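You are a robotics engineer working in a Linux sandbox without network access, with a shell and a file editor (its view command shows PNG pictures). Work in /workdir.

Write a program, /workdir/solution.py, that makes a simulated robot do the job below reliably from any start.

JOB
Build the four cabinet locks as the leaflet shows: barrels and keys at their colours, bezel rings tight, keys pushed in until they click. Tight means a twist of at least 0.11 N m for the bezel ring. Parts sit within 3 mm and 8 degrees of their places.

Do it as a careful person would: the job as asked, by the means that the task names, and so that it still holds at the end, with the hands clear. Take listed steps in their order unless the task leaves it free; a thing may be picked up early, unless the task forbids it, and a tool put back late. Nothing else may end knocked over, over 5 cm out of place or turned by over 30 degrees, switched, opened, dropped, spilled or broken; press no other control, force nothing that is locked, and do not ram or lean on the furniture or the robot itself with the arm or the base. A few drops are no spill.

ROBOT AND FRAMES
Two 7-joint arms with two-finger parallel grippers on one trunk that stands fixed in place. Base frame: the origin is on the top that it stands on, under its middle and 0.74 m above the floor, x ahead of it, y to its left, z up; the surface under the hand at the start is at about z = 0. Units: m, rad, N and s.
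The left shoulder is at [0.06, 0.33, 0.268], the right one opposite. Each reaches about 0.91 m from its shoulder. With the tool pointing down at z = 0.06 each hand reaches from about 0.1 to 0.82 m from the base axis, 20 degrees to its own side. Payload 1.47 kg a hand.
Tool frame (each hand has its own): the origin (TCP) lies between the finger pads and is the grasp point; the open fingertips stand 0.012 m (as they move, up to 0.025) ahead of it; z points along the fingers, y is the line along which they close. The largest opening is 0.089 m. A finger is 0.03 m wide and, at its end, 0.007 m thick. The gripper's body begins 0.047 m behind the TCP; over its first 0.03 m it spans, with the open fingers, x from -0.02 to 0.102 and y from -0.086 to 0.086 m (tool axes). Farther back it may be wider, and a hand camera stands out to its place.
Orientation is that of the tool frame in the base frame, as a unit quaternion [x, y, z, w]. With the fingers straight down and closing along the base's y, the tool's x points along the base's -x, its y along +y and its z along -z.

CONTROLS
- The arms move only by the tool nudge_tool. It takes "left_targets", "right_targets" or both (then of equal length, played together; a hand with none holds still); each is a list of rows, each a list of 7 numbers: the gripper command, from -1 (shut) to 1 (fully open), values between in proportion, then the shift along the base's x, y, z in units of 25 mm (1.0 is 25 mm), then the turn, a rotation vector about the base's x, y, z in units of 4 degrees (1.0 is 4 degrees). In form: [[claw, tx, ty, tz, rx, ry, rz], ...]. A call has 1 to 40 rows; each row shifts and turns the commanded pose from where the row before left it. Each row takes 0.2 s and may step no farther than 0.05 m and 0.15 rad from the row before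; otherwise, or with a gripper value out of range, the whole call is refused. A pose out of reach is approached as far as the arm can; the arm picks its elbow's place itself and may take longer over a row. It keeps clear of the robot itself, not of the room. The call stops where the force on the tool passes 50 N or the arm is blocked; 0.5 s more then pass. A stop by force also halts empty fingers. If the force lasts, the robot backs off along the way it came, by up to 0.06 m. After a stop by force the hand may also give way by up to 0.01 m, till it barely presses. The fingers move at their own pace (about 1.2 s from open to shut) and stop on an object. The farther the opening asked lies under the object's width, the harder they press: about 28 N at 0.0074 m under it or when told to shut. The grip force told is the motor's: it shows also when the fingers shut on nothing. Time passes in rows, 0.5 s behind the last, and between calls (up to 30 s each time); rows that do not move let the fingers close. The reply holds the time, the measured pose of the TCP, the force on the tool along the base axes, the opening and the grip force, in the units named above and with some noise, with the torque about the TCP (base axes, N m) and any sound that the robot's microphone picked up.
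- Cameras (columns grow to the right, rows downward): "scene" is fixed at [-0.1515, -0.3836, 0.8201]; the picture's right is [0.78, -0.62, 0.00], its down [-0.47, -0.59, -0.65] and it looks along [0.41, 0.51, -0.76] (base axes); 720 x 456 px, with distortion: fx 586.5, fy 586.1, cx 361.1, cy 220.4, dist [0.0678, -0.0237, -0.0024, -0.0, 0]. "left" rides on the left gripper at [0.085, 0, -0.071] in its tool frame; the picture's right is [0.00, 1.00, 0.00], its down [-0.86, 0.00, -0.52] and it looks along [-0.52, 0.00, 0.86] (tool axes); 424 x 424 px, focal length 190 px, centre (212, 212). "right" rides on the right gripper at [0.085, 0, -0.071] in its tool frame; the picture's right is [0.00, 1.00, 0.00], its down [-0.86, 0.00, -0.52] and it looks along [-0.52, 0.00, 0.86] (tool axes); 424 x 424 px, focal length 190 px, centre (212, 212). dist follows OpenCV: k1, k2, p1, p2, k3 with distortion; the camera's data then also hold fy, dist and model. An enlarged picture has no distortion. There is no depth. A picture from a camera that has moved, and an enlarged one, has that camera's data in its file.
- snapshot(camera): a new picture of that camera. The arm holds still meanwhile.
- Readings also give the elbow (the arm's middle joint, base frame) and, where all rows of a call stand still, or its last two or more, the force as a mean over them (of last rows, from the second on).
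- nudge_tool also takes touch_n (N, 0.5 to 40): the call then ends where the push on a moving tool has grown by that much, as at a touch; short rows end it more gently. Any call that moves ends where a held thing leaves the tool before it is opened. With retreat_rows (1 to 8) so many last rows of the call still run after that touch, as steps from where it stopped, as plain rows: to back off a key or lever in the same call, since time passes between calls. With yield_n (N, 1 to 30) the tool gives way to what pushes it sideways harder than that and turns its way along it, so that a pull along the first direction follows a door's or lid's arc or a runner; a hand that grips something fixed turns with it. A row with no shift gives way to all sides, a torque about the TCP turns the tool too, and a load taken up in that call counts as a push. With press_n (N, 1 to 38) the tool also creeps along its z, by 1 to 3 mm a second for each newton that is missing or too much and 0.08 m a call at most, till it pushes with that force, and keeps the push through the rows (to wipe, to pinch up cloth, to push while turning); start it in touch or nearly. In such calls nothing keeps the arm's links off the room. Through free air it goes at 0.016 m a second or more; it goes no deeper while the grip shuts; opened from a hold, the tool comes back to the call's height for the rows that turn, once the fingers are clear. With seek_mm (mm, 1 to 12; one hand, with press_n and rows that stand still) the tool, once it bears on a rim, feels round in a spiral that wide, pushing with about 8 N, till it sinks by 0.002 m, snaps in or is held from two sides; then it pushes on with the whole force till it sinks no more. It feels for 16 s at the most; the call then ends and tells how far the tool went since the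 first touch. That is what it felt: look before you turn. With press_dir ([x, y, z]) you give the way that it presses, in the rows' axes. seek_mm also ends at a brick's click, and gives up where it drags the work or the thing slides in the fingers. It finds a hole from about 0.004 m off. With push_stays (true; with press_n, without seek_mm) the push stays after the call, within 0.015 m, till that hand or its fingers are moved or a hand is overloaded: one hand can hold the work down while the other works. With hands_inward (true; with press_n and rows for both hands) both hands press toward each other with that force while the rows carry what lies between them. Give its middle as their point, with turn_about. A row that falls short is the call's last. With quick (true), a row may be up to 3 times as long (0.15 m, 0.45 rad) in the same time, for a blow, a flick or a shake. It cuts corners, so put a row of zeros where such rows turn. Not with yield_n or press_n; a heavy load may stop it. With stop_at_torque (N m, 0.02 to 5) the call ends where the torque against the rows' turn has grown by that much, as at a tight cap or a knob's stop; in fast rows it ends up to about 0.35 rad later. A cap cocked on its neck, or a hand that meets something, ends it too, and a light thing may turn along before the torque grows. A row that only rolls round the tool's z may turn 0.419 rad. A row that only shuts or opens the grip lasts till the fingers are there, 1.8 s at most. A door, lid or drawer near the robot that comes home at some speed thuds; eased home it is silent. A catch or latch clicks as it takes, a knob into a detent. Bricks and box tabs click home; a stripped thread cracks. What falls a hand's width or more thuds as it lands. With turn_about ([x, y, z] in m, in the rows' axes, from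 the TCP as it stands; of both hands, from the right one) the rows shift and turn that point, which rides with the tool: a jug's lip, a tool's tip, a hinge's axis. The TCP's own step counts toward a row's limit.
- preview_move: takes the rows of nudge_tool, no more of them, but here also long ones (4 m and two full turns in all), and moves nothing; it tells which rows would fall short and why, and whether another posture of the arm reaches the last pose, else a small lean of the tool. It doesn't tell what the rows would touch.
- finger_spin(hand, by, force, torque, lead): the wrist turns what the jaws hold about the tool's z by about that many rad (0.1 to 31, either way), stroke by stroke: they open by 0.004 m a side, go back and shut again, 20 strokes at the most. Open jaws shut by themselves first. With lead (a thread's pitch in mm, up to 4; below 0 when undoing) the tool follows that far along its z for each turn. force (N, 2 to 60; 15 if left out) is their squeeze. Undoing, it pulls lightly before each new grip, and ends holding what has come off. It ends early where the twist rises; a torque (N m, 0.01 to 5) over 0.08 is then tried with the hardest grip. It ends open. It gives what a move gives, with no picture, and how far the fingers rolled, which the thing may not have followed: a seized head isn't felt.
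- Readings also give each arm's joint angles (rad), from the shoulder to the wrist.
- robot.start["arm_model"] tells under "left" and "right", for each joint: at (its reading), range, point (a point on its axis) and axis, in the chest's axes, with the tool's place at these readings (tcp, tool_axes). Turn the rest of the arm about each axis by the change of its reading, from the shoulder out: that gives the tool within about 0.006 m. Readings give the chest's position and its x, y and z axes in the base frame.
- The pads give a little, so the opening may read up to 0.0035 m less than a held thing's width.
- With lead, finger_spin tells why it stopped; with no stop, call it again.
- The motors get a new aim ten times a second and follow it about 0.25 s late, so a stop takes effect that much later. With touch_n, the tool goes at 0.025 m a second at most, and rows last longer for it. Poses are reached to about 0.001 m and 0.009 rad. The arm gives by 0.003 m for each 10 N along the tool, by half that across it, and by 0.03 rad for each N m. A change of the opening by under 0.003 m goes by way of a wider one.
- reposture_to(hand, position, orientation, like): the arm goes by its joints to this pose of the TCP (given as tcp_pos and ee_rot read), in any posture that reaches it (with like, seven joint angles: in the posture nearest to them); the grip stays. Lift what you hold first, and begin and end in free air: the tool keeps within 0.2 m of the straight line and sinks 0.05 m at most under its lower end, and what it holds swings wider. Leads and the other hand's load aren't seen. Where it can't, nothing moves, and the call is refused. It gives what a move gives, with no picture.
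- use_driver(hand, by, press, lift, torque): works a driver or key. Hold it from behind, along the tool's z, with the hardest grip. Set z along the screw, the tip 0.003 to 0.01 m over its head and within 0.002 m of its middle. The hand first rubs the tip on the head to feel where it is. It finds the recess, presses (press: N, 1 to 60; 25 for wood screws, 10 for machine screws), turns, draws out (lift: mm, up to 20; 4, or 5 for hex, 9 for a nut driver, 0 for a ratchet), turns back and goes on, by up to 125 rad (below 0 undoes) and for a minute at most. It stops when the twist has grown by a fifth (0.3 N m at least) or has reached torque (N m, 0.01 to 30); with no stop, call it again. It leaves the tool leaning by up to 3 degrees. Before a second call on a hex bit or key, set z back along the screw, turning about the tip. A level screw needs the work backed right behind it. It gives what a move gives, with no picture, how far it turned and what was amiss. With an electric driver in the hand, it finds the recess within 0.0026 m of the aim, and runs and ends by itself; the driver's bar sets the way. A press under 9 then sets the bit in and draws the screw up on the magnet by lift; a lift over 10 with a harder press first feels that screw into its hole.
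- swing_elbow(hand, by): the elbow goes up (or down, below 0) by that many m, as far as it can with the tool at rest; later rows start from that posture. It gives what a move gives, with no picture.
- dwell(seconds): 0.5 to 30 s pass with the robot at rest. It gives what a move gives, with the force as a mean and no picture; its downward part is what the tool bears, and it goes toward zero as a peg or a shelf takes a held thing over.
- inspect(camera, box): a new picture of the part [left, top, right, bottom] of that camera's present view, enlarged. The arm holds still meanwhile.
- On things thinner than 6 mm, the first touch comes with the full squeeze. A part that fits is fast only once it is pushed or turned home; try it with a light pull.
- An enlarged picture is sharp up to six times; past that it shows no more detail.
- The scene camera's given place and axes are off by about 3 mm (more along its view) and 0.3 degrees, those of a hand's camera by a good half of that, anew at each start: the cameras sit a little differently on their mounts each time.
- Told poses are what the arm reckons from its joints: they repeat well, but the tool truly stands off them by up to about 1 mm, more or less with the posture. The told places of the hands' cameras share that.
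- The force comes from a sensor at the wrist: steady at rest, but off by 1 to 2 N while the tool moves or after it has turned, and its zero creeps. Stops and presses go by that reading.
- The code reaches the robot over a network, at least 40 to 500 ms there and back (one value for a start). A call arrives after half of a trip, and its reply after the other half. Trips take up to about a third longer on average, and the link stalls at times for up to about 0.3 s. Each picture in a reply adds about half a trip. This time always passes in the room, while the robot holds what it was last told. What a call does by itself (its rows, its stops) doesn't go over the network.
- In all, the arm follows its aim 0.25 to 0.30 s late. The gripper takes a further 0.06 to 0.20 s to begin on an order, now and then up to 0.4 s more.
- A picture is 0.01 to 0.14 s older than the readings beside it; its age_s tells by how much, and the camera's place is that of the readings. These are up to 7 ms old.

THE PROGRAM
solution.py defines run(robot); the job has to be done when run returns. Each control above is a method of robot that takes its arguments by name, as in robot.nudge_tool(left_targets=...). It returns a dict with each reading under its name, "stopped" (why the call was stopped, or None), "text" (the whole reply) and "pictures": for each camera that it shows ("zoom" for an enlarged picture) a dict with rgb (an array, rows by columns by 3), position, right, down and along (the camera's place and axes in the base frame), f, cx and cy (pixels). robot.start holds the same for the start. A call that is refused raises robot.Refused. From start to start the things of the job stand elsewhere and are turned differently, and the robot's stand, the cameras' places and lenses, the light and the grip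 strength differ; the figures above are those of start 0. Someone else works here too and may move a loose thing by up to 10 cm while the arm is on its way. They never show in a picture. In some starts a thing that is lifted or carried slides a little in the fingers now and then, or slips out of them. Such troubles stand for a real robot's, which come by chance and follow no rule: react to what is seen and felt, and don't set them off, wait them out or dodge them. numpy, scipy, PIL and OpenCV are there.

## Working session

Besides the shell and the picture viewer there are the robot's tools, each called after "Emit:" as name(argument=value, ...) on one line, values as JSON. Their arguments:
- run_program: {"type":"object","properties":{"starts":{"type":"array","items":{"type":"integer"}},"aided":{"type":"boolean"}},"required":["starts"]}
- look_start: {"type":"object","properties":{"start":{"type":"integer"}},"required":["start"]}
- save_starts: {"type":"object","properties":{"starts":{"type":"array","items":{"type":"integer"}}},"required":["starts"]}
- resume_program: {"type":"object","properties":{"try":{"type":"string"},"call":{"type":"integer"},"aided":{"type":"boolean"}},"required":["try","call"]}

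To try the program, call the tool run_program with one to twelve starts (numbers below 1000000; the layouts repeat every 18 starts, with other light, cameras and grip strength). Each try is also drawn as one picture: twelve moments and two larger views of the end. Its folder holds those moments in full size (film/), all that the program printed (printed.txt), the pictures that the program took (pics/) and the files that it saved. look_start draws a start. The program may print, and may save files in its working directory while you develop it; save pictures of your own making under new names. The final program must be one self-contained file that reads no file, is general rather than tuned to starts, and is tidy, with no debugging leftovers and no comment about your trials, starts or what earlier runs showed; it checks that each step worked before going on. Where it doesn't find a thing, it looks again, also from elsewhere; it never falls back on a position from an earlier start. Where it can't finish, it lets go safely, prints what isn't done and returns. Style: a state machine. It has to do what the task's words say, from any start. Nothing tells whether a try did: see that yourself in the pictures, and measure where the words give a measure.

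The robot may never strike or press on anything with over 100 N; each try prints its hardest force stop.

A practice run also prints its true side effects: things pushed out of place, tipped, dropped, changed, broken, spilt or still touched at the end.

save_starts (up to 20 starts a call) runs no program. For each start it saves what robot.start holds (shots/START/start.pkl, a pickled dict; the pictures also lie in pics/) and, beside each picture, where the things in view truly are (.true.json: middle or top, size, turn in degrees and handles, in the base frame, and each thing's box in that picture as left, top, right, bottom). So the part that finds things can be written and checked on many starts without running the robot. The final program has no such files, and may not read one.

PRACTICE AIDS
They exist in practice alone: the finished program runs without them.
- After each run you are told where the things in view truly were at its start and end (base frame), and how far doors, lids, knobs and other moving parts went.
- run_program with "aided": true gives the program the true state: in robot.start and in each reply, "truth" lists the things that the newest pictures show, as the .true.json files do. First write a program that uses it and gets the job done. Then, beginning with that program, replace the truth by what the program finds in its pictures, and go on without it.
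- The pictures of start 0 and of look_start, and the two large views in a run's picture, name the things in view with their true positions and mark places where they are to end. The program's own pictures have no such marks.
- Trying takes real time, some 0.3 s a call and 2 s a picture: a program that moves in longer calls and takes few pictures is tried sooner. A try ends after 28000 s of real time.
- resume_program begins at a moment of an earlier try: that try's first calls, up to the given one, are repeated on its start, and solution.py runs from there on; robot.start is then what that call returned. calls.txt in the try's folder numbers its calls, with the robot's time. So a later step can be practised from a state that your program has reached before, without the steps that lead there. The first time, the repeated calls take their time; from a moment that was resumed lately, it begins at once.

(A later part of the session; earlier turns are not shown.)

```bash
cd /workdir && ls && cat mk.sh && wc -l src/* dev/*
```

```text
dev
mk.sh
mont.py
pics
runs
shots
solution.py
src
start0
#!/bin/sh
# mk.sh [extra dev files]: builds solution.py
cd /workdir && cat src/*.py "$@" > solution.py && python -c "import ast;ast.parse(open('solution.py').read())"
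   122 src/10_geometry.py
   149 src/20_shapes.py
   228 src/30_vision.py
   240 src/40_arm.py
   215 src/50_room.py
   117 src/60_bench.py
   137 src/70_parts.py
   153 src/80_scout.py
   127 src/85_grasps.py
   413 src/90_job.py
    95 dev/base0.py
    30 dev/collect.py
    54 dev/dry.py
     9 dev/ed.py
    17 dev/fake.py
    69 dev/lib.py
    42 dev/scramble.py
     3 dev/sum.sh
     3 dev/tr.sh
    70 dev/trace.py
    41 dev/util.py
    29 dev/x1.py
    26 dev/x2.py
    15 dev/x3.py
  2404 total
```

```bash
cd /workdir && cat src/00* src/10* src/20* src/30* 2>/dev/null
```

```text
"""Builds four cabinet locks: housings, then barrels, bezel rings and keys.

Parts are found and measured by fitting their outlines to the pictures of the hand cameras.
Every move is checked against a model of the arms and a height map of the bench.
The job itself is the state machine in class Job.  Lengths are in m, angles in degrees,
and a pose is a 4 x 4 matrix.
"""
import collections
import enum
import functools
import itertools

import cv2
import numpy as np
from scipy.spatial.distance import cdist
from scipy.spatial.transform import Rotation

MM = 0.001
X, Y, Z = np.eye(3)
HANDS = ("left", "right")
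inv, norm = np.linalg.inv, np.linalg.norm


# ---------------------------------------------------------------------------- geometry

def unit(v):
    return v / (norm(v, axis=-1, keepdims=True) + 1e-12)


def shift(vector):
    pose = np.eye(4)
    pose[:3, 3] = vector
    return pose


def turn(axis, degrees):
    pose = np.eye(4)
    pose[:3, :3] = cv2.Rodrigues(np.radians(degrees) * np.asarray(axis, float))[0]
    return pose


def at(pose):
    return pose[..., :3, 3]


def moved_to(pose, point):
    return shift(point - at(pose)) @ pose


def turned_about(pose, point, axis, degrees):
    return shift(point) @ turn(axis, degrees) @ shift(-point) @ pose


def carry(pose, points):
    return points @ pose[:3, :3].T + at(pose)


def nudged(pose, step):
    """The pose after a shift step[:3] and a turn step[3:] (rad) about its own origin."""
    return moved_to(turn(step[3:], np.degrees(1)) @ pose, at(pose) + step[:3])


def step_between(first, second):
    spin = Rotation.from_matrix(second[:3, :3] @ first[:3, :3].T).as_rotvec()
    return np.r_[at(second) - at(first), spin]


def angle(a, b):
    return np.degrees(np.arccos(np.clip(np.sum(unit(a) * unit(b), axis=-1), -1, 1)))


def heading(vector):
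    return np.degrees(np.arctan2(vector[1], vector[0]))


def half_turn(degrees):
    """The angle brought into -90..90, for things that look the same after half a turn."""
    return (degrees + 90) % 180 - 90


def tilt(pose):
    return angle(pose[..., :3, 2], Z)


def pointed(pose, direction):
    """The pose turned the shortest way until its z points along the direction."""
    axis = unit(np.cross(pose[:3, 2], direction) + 1e-9 * pose[:3, 1])
    return turned_about(pose, at(pose), axis, angle(pose[:3, 2], direction))


def crossing(eyes, spots):
    """The point nearest to the lines from each eye through its spot."""
    flatteners = [1.001 * np.eye(3) - np.outer(way, way) for way in unit(np.subtract(spots, eyes))]
    return np.linalg.solve(sum(flatteners), sum(f @ spot for f, spot in zip(flatteners, spots)))


def resampled(loop, spacing):
    """Evenly spaced points on a closed polyline, and its direction at each."""
    sides = np.roll(loop, -1, axis=0) - loop
    ends = np.cumsum(norm(sides, axis=1))
    count = max(4, int(ends[-1] / spacing))
    along = (np.arange(count) + 0.5) * ends[-1] / count
    side = np.searchsorted(ends, along)
    direction = unit(sides[side])
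    return loop[side] + sides[side] - direction * (ends[side] - along)[:, None], direction


def circle(radius):
    angles = np.radians(np.arange(0, 360, 7.5))
    return radius * np.c_[np.cos(angles), np.sin(angles)]


def oblong(width, depth, corner=0.0, middle=(0, 0)):
    angles = np.radians(np.arange(7.5, 360, 15) if corner else np.arange(45, 360, 90))
    out = np.c_[np.cos(angles), np.sin(angles)]
    return np.sign(out) * [width / 2 - corner, depth / 2 - corner] + corner * out + middle


def raised(outline, height):
    return np.c_[outline, np.full(len(outline), height)]


# ---------------------------------------------------------------------------- shapes

class Shape:
    """The edges by which a thing is known.  It is given in mm, z up from its foot.

    An edge sample is a row: point, direction, weight, and 1 where its left side is dark.
    """

    def __init__(self, origin=0.0, spacing=1.2):
        self.origin, self.spacing = origin, spacing * MM
        self.solids, self.lumps = [], []
        self.edges, self.faces, self.owner = np.zeros((0, 8)), np.zeros((0, 2, 3)), np.zeros(0)

    def _loop(self, outline, height, weight, facing, rim, dark=0):
        if not weight:
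            return
        points, along = resampled(raised(outline, height - self.origin) * MM, self.spacing)
        ones = np.ones(len(points))
        face = np.outer(ones, facing * Z)
        self.edges = np.r_[self.edges, np.c_[points, along, weight * ones, dark * ones]]
        self.faces = np.r_[self.faces, np.stack([face, np.cross(along, Z) if rim else face], 1)]
        self.owner = np.r_[self.owner, (len(self.solids) - 1) * ones]

    def prism(self, outline, low, high, weights):
        """A convex outline swept along z; weights are for its lower rim, sides and upper rim."""
        low_z, high_z = (low - self.origin) * MM, (high - self.origin) * MM
        outward = unit(circle(1)[::2])
        planes = np.r_[np.c_[raised(outward, 0), (outline @ outward.T).max(0) * MM],
                       [[0, 0, 1, high_z], [0, 0, -1, -low_z]]]
        self.solids.append((outline * MM, low_z, high_z, weights[1], planes))
        self._loop(outline, low, weights[0], -1, True)
        self._loop(outline, high, weights[2], 1, True)
        return self

    def mark(self, outline, height, weight, dark=0, facing=1):
        """A line on an end face of the last prism."""
        self._loop(outline, height, weight, facing, False, dark)
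        return self

    def lump(self, points, weight):
        """A rounded convex piece, of which only the contour shows."""
        self.lumps.append(((points - self.origin * Z) * MM, weight))
        return self

    def pieces(self):
        """The corner points of each convex piece."""
        return ([np.r_[raised(outline, low), raised(outline, high)] for outline, low, high, *_ in self.solids]
                + [cloud for cloud, _ in self.lumps])

    def outline(self, pose, eye):
        """The edge samples seen from the eye, in the base frame."""
        eye = (eye - at(pose)) @ pose[:3, :3]
        sight = unit(eye - self.edges[:, :3])
        shown = (np.einsum("nfk,nk->nf", self.faces, sight) > 0.1).any(1)
        rows, owners = [self.edges[shown]], [self.owner[shown]]
        for index, (outline, low, high, weight, _) in enumerate(self.solids):
            sides = np.roll(outline, -1, axis=0) - outline
            to_eye = eye[:2] - outline
            front = sides[:, 1] * to_eye[:, 0] > sides[:, 0] * to_eye[:, 1]
            heights = np.arange(low + self.spacing / 2, high, self.spacing)
            for x, y in outline[(front != np.roll(front, 1)) & (weight > 0)]:
                rows.append(np.array([[x, y, z, 0, 0, 1, weight, 0] for z in heights]))
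                owners.append(np.full(len(heights), index))
        across = unit(np.cross(eye, [0.36, 0.48, 0.8]))
        screen = np.c_[across, np.cross(unit(eye), across)]
        for cloud, weight in self.lumps:
            flat = cloud @ screen / ((eye - cloud) @ unit(eye))[:, None]
            hull = cv2.convexHull(flat.astype(np.float32), returnPoints=False)[:, 0]
            points, along = resampled(cloud[hull], self.spacing)
            rows.append(np.c_[points, along, np.tile([weight, 0], (len(points), 1))])
            owners.append(np.full(len(points), -1))
        rows, owners = np.concatenate(rows), np.concatenate(owners)
        free = np.ones(len(rows), bool)
        for index, solid in enumerate(self.solids):
            free &= (owners == index) | ~behind(rows[:, :3], eye, solid[4])
        rows = rows[free]
        return np.c_[carry(pose, rows[:, :3]), rows[:, 3:6] @ pose[:3, :3].T, rows[:, 6:]]


def behind(points, eye, planes):
    """Which points a convex solid (rows of outward normal and offset) hides from the eye."""
    slack = planes[:, 3] - 0.05 * MM - points @ planes[:, :3].T
    rate = (eye - points) @ planes[:, :3].T + 1e-12
    crossing = slack / rate
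    return np.where(rate < 0, crossing, 0).max(1) < np.where(rate > 0, crossing, 1).min(1)


def slab(outline, thickness, edge=0.0):
    """Points of a flat piece that stands in the y-z plane and has rounded edges."""
    outward = unit(np.roll(outline, -1, axis=0) - np.roll(outline, 1, axis=0))[:, ::-1] * [1, -1]
    layers = [np.c_[np.full(len(outline), np.sign(a) * (thickness / 2 - edge) + edge * np.sin(a)),
                    outline - outward * edge * (1 - np.cos(a))]
              for a in np.radians([-80, -45, -10, 10, 45, 80])]
    return np.concatenate(layers)


def with_neck(shape, foot=0):
    return (shape.prism(circle(14), foot + 14.4, foot + 17.3, (0.7, 0.7, 1))
            .prism(circle(10.55), foot + 17.3, foot + 35.3, (0.3, 0.7, 1)))


def with_bore(shape):
    return shape.mark(circle(7.85), 35.3, 0.7).mark(circle(6.9), 34.4, 2, dark=1)


def with_cap(shape):
    return shape.prism(circle(7.2), 30.3, 33, (1, 1, 0.6)).prism(circle(6.9), 33, 34.1, (0, 0, 0.6))


FOOT = np.clip(circle(11), [-9.5, -11], [9.5, 11])
HOUSING = with_bore(with_neck(Shape(17.5).prism(circle(10.6), 0.7, 14.4, (0.25, 0.25, 0))))
SEATED_HOUSING = with_bore(with_neck(Shape(17.5)))
HOUSING_FOOT = (Shape(17.5, 0.7).prism(FOOT, 0.7, 14.4, (1, 1, 0))
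                .prism(circle(14), 14.4, 17.3, (0, 0, 0)))
BARREL = with_cap(Shape(17, 0.8).prism(circle(5.5), 2.8, 4, (0.7, 0, 0)).prism(circle(6.4), 5.4, 30.3, (0.7, 0.6, 0)))
SEATED_BARREL = with_cap(with_neck(Shape(17), -5))
SLOT = Shape(17, 0.5).mark(oblong(7.8, 2.4), 34.1, 1, dark=1)
RING = (Shape(6.5).prism(circle(14.4), 0, 13, (0.25, 0.25, 1)).mark(circle(5.8), 12.8, 1.5)
        .mark(circle(11), 0, 1, facing=-1))
BOW_POINTS = slab(oblong(23.2, 23, 7, (0, 40)), 6.2, 1.6)[:, [1, 0, 2]]
BLADE_POINTS = slab(oblong(7, 29, 0, (0, 14.5)), 2)[:, [1, 0, 2]]
BOW = Shape(40).lump(BOW_POINTS, 1)
KEY = Shape(40).lump(BOW_POINTS, 1).lump(BLADE_POINTS, 0.7)
CUP = Shape(7).prism(circle(11), 0, 14, (1, 1, 0.7)).mark(circle(7.7), 14, 0.5)
HOLDER = Shape(40).prism(oblong(17, 13), 0, 23, (0, 0, 0))
NEST_ROW = (84, 28, -28, -84)
PATCH = np.array([-30, 0, 10.4]) * MM


def with_nest(shape, y, faint=0):
    return (shape.prism(oblong(29.9, 33.4, 0, (0, y)), 10, 22, (faint, 0, 1))
            .mark(oblong(21.9, 25.35, 0, (0, y)), 22, 0.5).mark(oblong(19, 22.5, 0, (0, y)), 21, faint))


def fixture_shape(faint):
    """The plate with its label, colour marks and nests; faint is the weight of its lesser edges."""
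    shape = Shape(0, 1.5).prism(oblong(92, 246), 0, 10, (faint, 0, faint))
    shape.mark(oblong(9.4, 70.5, 0, (35, 0)), 10.4, 1)
    for y in NEST_ROW:
        shape.mark(oblong(16.1, 26.1, 3, (-30, y)), 10.4, 1)
    for y in NEST_ROW:
        with_nest(shape, y, faint)
    return shape


NEST = with_nest(Shape(22), 0)
FIXTURE, WHOLE_FIXTURE = fixture_shape(0), fixture_shape(1)


# ---------------------------------------------------------------------------- pictures

PAD = 80
THIRDS = np.full(3, 1 / 3, np.float32)
BENCH_GREY = np.float32([-0.1, 0, 0.07])


class View:
    """A picture, its camera's pose (x right, y down, z along) and its brightness slopes."""

    def __init__(self, rgb, camera, focal, centre, screens=(), grey=BENCH_GREY, owner=None):
        self.rgb, self.camera, self.focal, self.centre = rgb, camera, focal, np.array(centre)
        self.screens, self.grey, self.owner = screens, grey, owner
        self.size = np.array(rgb.shape[1::-1])

    eye = property(lambda self: at(self.camera))
    logs = property(lambda self: self.developed()[0])
    slopes = property(lambda self: self.developed()[1])
    faint = property(lambda self: self.developed()[2])

    @functools.lru_cache(maxsize=6)
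    def developed(self):
        """The logarithms of the colours, their slopes, and the slope of a faint edge."""
        logs = cv2.GaussianBlur(np.log(self.rgb.astype(np.float32) + 15), (0, 0), 0.8)
        du, dv = (cv2.Scharr(logs, cv2.CV_32F, *order, scale=1 / 32) for order in ((1, 0), (0, 1)))
        return logs, (du, dv), 0.004 + 2 * float(np.median(np.hypot(du[::3, ::3], dv[::3, ::3])))

    def project(self, points):
        local = (points - self.eye) @ self.camera[:3, :3]
        return self.centre - 0.5 + self.focal * local[..., :2] / np.maximum(local[..., 2:], 1e-3)

    def on_level(self, pixels, height):
        """Where the rays through the pixels meet a level plane."""
        flat = (np.atleast_2d(pixels) + 0.5 - self.centre) / self.focal
        rays = raised(flat, 1) @ self.camera[:3, :3].T
        return self.eye + rays * (height - self.eye[2]) / rays[:, 2:]

    def grain(self, point):
        """The size of a pixel at that point."""
        return (point - self.eye) @ self.camera[:3, 2] / self.focal

    def shows(self, points, border=2):
        pixels = self.project(points)
        shown = ((pixels > border) & (pixels < self.size - 1 - border)).all(-1)
        for planes in self.screens:
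            shown &= ~behind(points.reshape(-1, 3), self.eye, planes).reshape(shown.shape)
        return shown

    def coarse(self, point, grain=0.55 * MM):
        """The same view, reduced until a pixel at the point is about that large."""
        side = 16 * max(4, round(self.size[0] * self.grain(point) / grain / 16))
        return self.reduced(side) if side < 0.8 * self.size[0] else self

    @functools.lru_cache(maxsize=4)
    def reduced(self, side):
        scale = side / self.size[0]
        rgb = cv2.resize(self.rgb.astype(np.float32), (side, side), interpolation=cv2.INTER_AREA)
        return View(rgb, self.camera, self.focal * scale, self.centre * scale, self.screens, self.grey)

    def tones(self, points):
        """The logarithms of red, green and blue at the points."""
        return sample(self.logs, self.project(points))

    def tint(self, colour):
        """1 where the picture has that colour, else 0."""
        return self.masks()[colour].astype(np.float32)

    def tint_around(self, colour, pixel, radius):
        return cv2.getRectSubPix(self.tint(colour), (2 * radius + 1,) * 2, np.clip(pixel, 0, self.size - 1).tolist())

    @functools.lru_cache(maxsize=6)
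    def masks(self):
        logs = self.logs - self.grey
        red, blue = (logs[..., k] - logs[..., 1] for k in (0, 2))
        yellowish = -blue - 1.5 * red > 0.1
        return {"red": (red > 0.38) & (red + blue > 0.3),
                "yellow": yellowish & (red > 0) & (blue < -0.38),
                "green": (red < -0.1) & (blue < -0.07) & (red + blue < -0.3),
                "blue": (blue - red > 0.28) & (blue > 0.12),
                "wood": ~yellowish & (red > 0.17) & (blue < -0.18) & (red - blue > 0.45) & (red + blue < 0.22)}

    def edges(self, shape, pose):
        """The shape's visible samples: points, pixels, normals, weights, dark sides."""
        rows = shape.outline(pose, self.eye)
        rows = rows[self.shows(rows[:, :3])]
        pixels = self.project(rows[:, :3])
        along = self.project(rows[:, :3] + 0.1 * MM * rows[:, 3:6]) - pixels
        length = norm(along, axis=1) * self.grain(at(pose)) / (0.1 * MM)
        weights = rows[:, 6] * np.minimum(length, 1) * shape.spacing / MM
        return rows[:, :3], pixels, unit(along)[:, ::-1] * [-1, 1], weights, rows[:, 7] > 0

    def strength(self, pixels, normals, dark, offsets):
        """How strong an edge runs across each normal, at each offset along it."""
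        spots = pixels[:, None] + normals[:, None] * offsets[:, None]
        du, dv = (sample(slope, spots) for slope in self.slopes)
        nu, nv = normals[:, :1, None], normals[:, 1:, None]
        across = du * nu + dv * nv
        return edge_strength(across, dv * nu - du * nv) * (~dark[:, None] | (across @ THIRDS > 0))

    @functools.lru_cache(maxsize=2)
    def fields(self):
        """Per pixel, 0..255 for an edge in each of 16 directions: any edge, and dark to light."""
        du, dv = self.slopes
        slope = np.sqrt((du * du + dv * dv) @ THIRDS)
        scale = 255 / (0.5 * cv2.dilate(slope, np.ones((5, 5), np.uint8)) + 0.5 * slope + self.faint)
        plain, rising, falling = [], [], []
        for c, s in circle(1)[:24:3].tolist():
            across = du * c + dv * s
            plain.append(np.pad((scale * edge_strength(across, dv * c - du * s)).astype(np.uint8), PAD))
            rising.append(plain[-1] * np.pad(across @ THIRDS > 0, PAD))
            falling.append(plain[-1] - rising[-1])
        return plain * 2, rising + falling


def sample(image, pixels):
    grid = pixels.reshape(-1, pixels.shape[-2], 2).astype(np.float32)
    values = cv2.remap(image, grid, None, cv2.INTER_LINEAR, borderMode=cv2.BORDER_REPLICATE)
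    return values.reshape(pixels.shape[:-1] + image.shape[2:])


def edge_strength(across, along):
    return np.maximum(np.sqrt(across ** 2 @ THIRDS) - 0.8 * np.sqrt(along ** 2 @ THIRDS), 0)


def match(view, shape, pose, reach):
    """Pairs the shape's samples with the picture's edges within reach.

    Gives the points, the directions across their edges, the gaps in those directions,
    the samples' weights and how clear (0..1) the edge found for each is.
    """
    points, pixels, normals, weights, dark = view.edges(shape, pose)
    if len(points) == 0:
        return points, points, weights, weights, weights
    grain = view.grain(at(pose))
    span = max(reach / grain, 1.5)
    offsets = np.linspace(-span, span, 2 * int(np.ceil(span / 0.7)) + 1)
    strength = view.strength(pixels, normals, dark, offsets)
    before, here, after = strength[:, :-2], strength[:, 1:-1], strength[:, 2:]
    clarity = np.where((here >= before) & (here > after), here ** 2 / (here ** 2 + view.faint ** 2), 0)
    best = (clarity * here ** 0.25 * np.exp(-1.5 * (offsets[1:-1] / span) ** 2)).argmax(1)
    before, here, after, clarity = (a[np.arange(len(best)), best] for a in (before, here, after, clarity))
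    fraction = np.clip((after - before) / (2 * (2 * here - before - after) + 1e-9), -0.5, 0.5)
    gaps = offsets[best + 1] + fraction * (offsets[1] - offsets[0])
    flat = (pixels + 0.5 - view.centre) / view.focal
    across = np.c_[normals, -(normals * flat).sum(1)] @ view.camera[:3, :3].T
    return points, across, gaps * view.grain(points), weights, clarity


def support(view, shape, pose, explained=()):
    """The share (0..1) of the shape's outline that the picture bears out.

    Where it runs along explained edges (rows of pixel and normal), it gets a low share.
    """
    grain = view.grain(at(pose))
    slack = max(0.3 * MM, 0.8 * grain)
    points, across, gaps, weights, clarity = match(view, shape, pose, 2.5 * slack)
    shares = clarity * np.exp(-0.5 * (gaps / slack) ** 2)
    if len(explained) and len(points):
        near = cdist(view.project(points), explained[:, :2]) < 1.2 * MM / grain + 1.5
        parallel = abs(across @ view.camera[:3, :2] @ explained[:, 2:].T) > 0.93
        shares = np.where((near & parallel).any(1), 0.3 * shares, shares)
    return float(weights @ shares / (weights.sum() + 3))


def pull(view, shape, pose, reach):
    """Normal equations for the step that lays the shape on the picture's edges."""
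    points, across, gaps, weights, clarity = match(view, shape, pose, reach)
    noise = max(0.3 * reach, 0.6 * view.grain(at(pose)))
    weights = weights * clarity / (1 + (gaps / noise) ** 2) / (2.5 * noise) ** 2
    rows = np.c_[across, np.cross(points - at(pose), across)]
    return rows.T @ (rows * weights[:, None]), rows.T @ (weights * gaps)


def doubt(millimetres, degrees, axes=np.eye(3)):
    """How firmly a fit keeps to its first guess, from its spread along and about three axes."""
    spread = np.r_[np.array(millimetres) * MM, np.radians(degrees)]
    both = np.kron(np.eye(2), axes)
    return both @ np.diag(spread ** -2.0) @ both.T


def fit(views, shape, guess, firmness, reaches=(2, 1.4, 1, 0.7, 0.5, 0.5), start=None):
    """The pose near the guess at which the shape's outline lies on the pictures' edges."""
    pose = guess if start is None else start
    for reach in reaches:
        pulls = [pull(view, shape, pose, reach * MM) for view in views]
        matrix = firmness + sum(p[0] for p in pulls)
        vector = firmness @ step_between(pose, guess) + sum(p[1] for p in pulls)
        pose = nudged(pose, np.linalg.solve(matrix, vector))
    return pose


def fit_spin(view, shape, pose, play):
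    """Turns the shape about its own z to where it suits the view best; gives (share, pose)."""
    firmness = doubt((play, play, 0.2), (0.3, 0.3, 8), pose[:3, :3])
    poses = [fit([view], shape, pose @ turn(Z, spin), firmness, (2 * play, play, 0.5)) for spin in range(-90, 90, 10)]
    best = max(poses, key=lambda pose: support(view, shape, pose))
    best = fit([view], shape, best, firmness, (0.5, 0.5, 0.4))
    return support(view, shape, best), best


def silhouette(pixels, size):
    return cv2.fillConvexPoly(np.zeros(size, np.uint8), cv2.convexHull(np.round(pixels).astype(np.int32)), 1)


def slide(view, shape, pose, reach, colour=None, paint=None):
    """Slides the outline over the picture; gives the best (score, pose) within reach.

    With a colour, the piece spanned by the points of paint has to have it.
    """
    _, pixels, normals, weights, dark = view.edges(shape, pose)
    span = min(int(reach / view.grain(at(pose))) + 1, PAD)
    fields = view.fields()
    sector = np.round(np.arctan2(normals[:, 1], normals[:, 0]) * 8 / np.pi).astype(int) % 16
    corners = np.round(pixels).astype(int) + PAD - span
    total = np.zeros((2 * span + 1, 2 * span + 1), np.float32)
    for (u, v), k, weight, d in zip(corners.tolist(), sector.tolist(), weights.tolist(), dark.tolist()):
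        total += weight * fields[d][k][v:v + 2 * span + 1, u:u + 2 * span + 1]
    if colour:
        spots = view.project(carry(pose, paint))
        middle, radius = spots.mean(0), int(np.ptp(spots, axis=0).max() / 1.6) + 1
        stencil = silhouette(spots - middle + radius, (2 * radius + 1,) * 2).astype(np.float32)
        filled = cv2.matchTemplate(view.tint_around(colour, middle, span + radius), stencil, cv2.TM_CCORR)
        total *= np.minimum(1, 1.25 * filled / stencil.sum())
    v, u = np.unravel_index(total.argmax(), total.shape)
    pixel = view.project(at(pose)) + [u - span, v - span]
    return total[v, u] / 255 / (weights.sum() + 3), moved_to(pose, view.on_level(pixel, pose[2, 3])[0])
```

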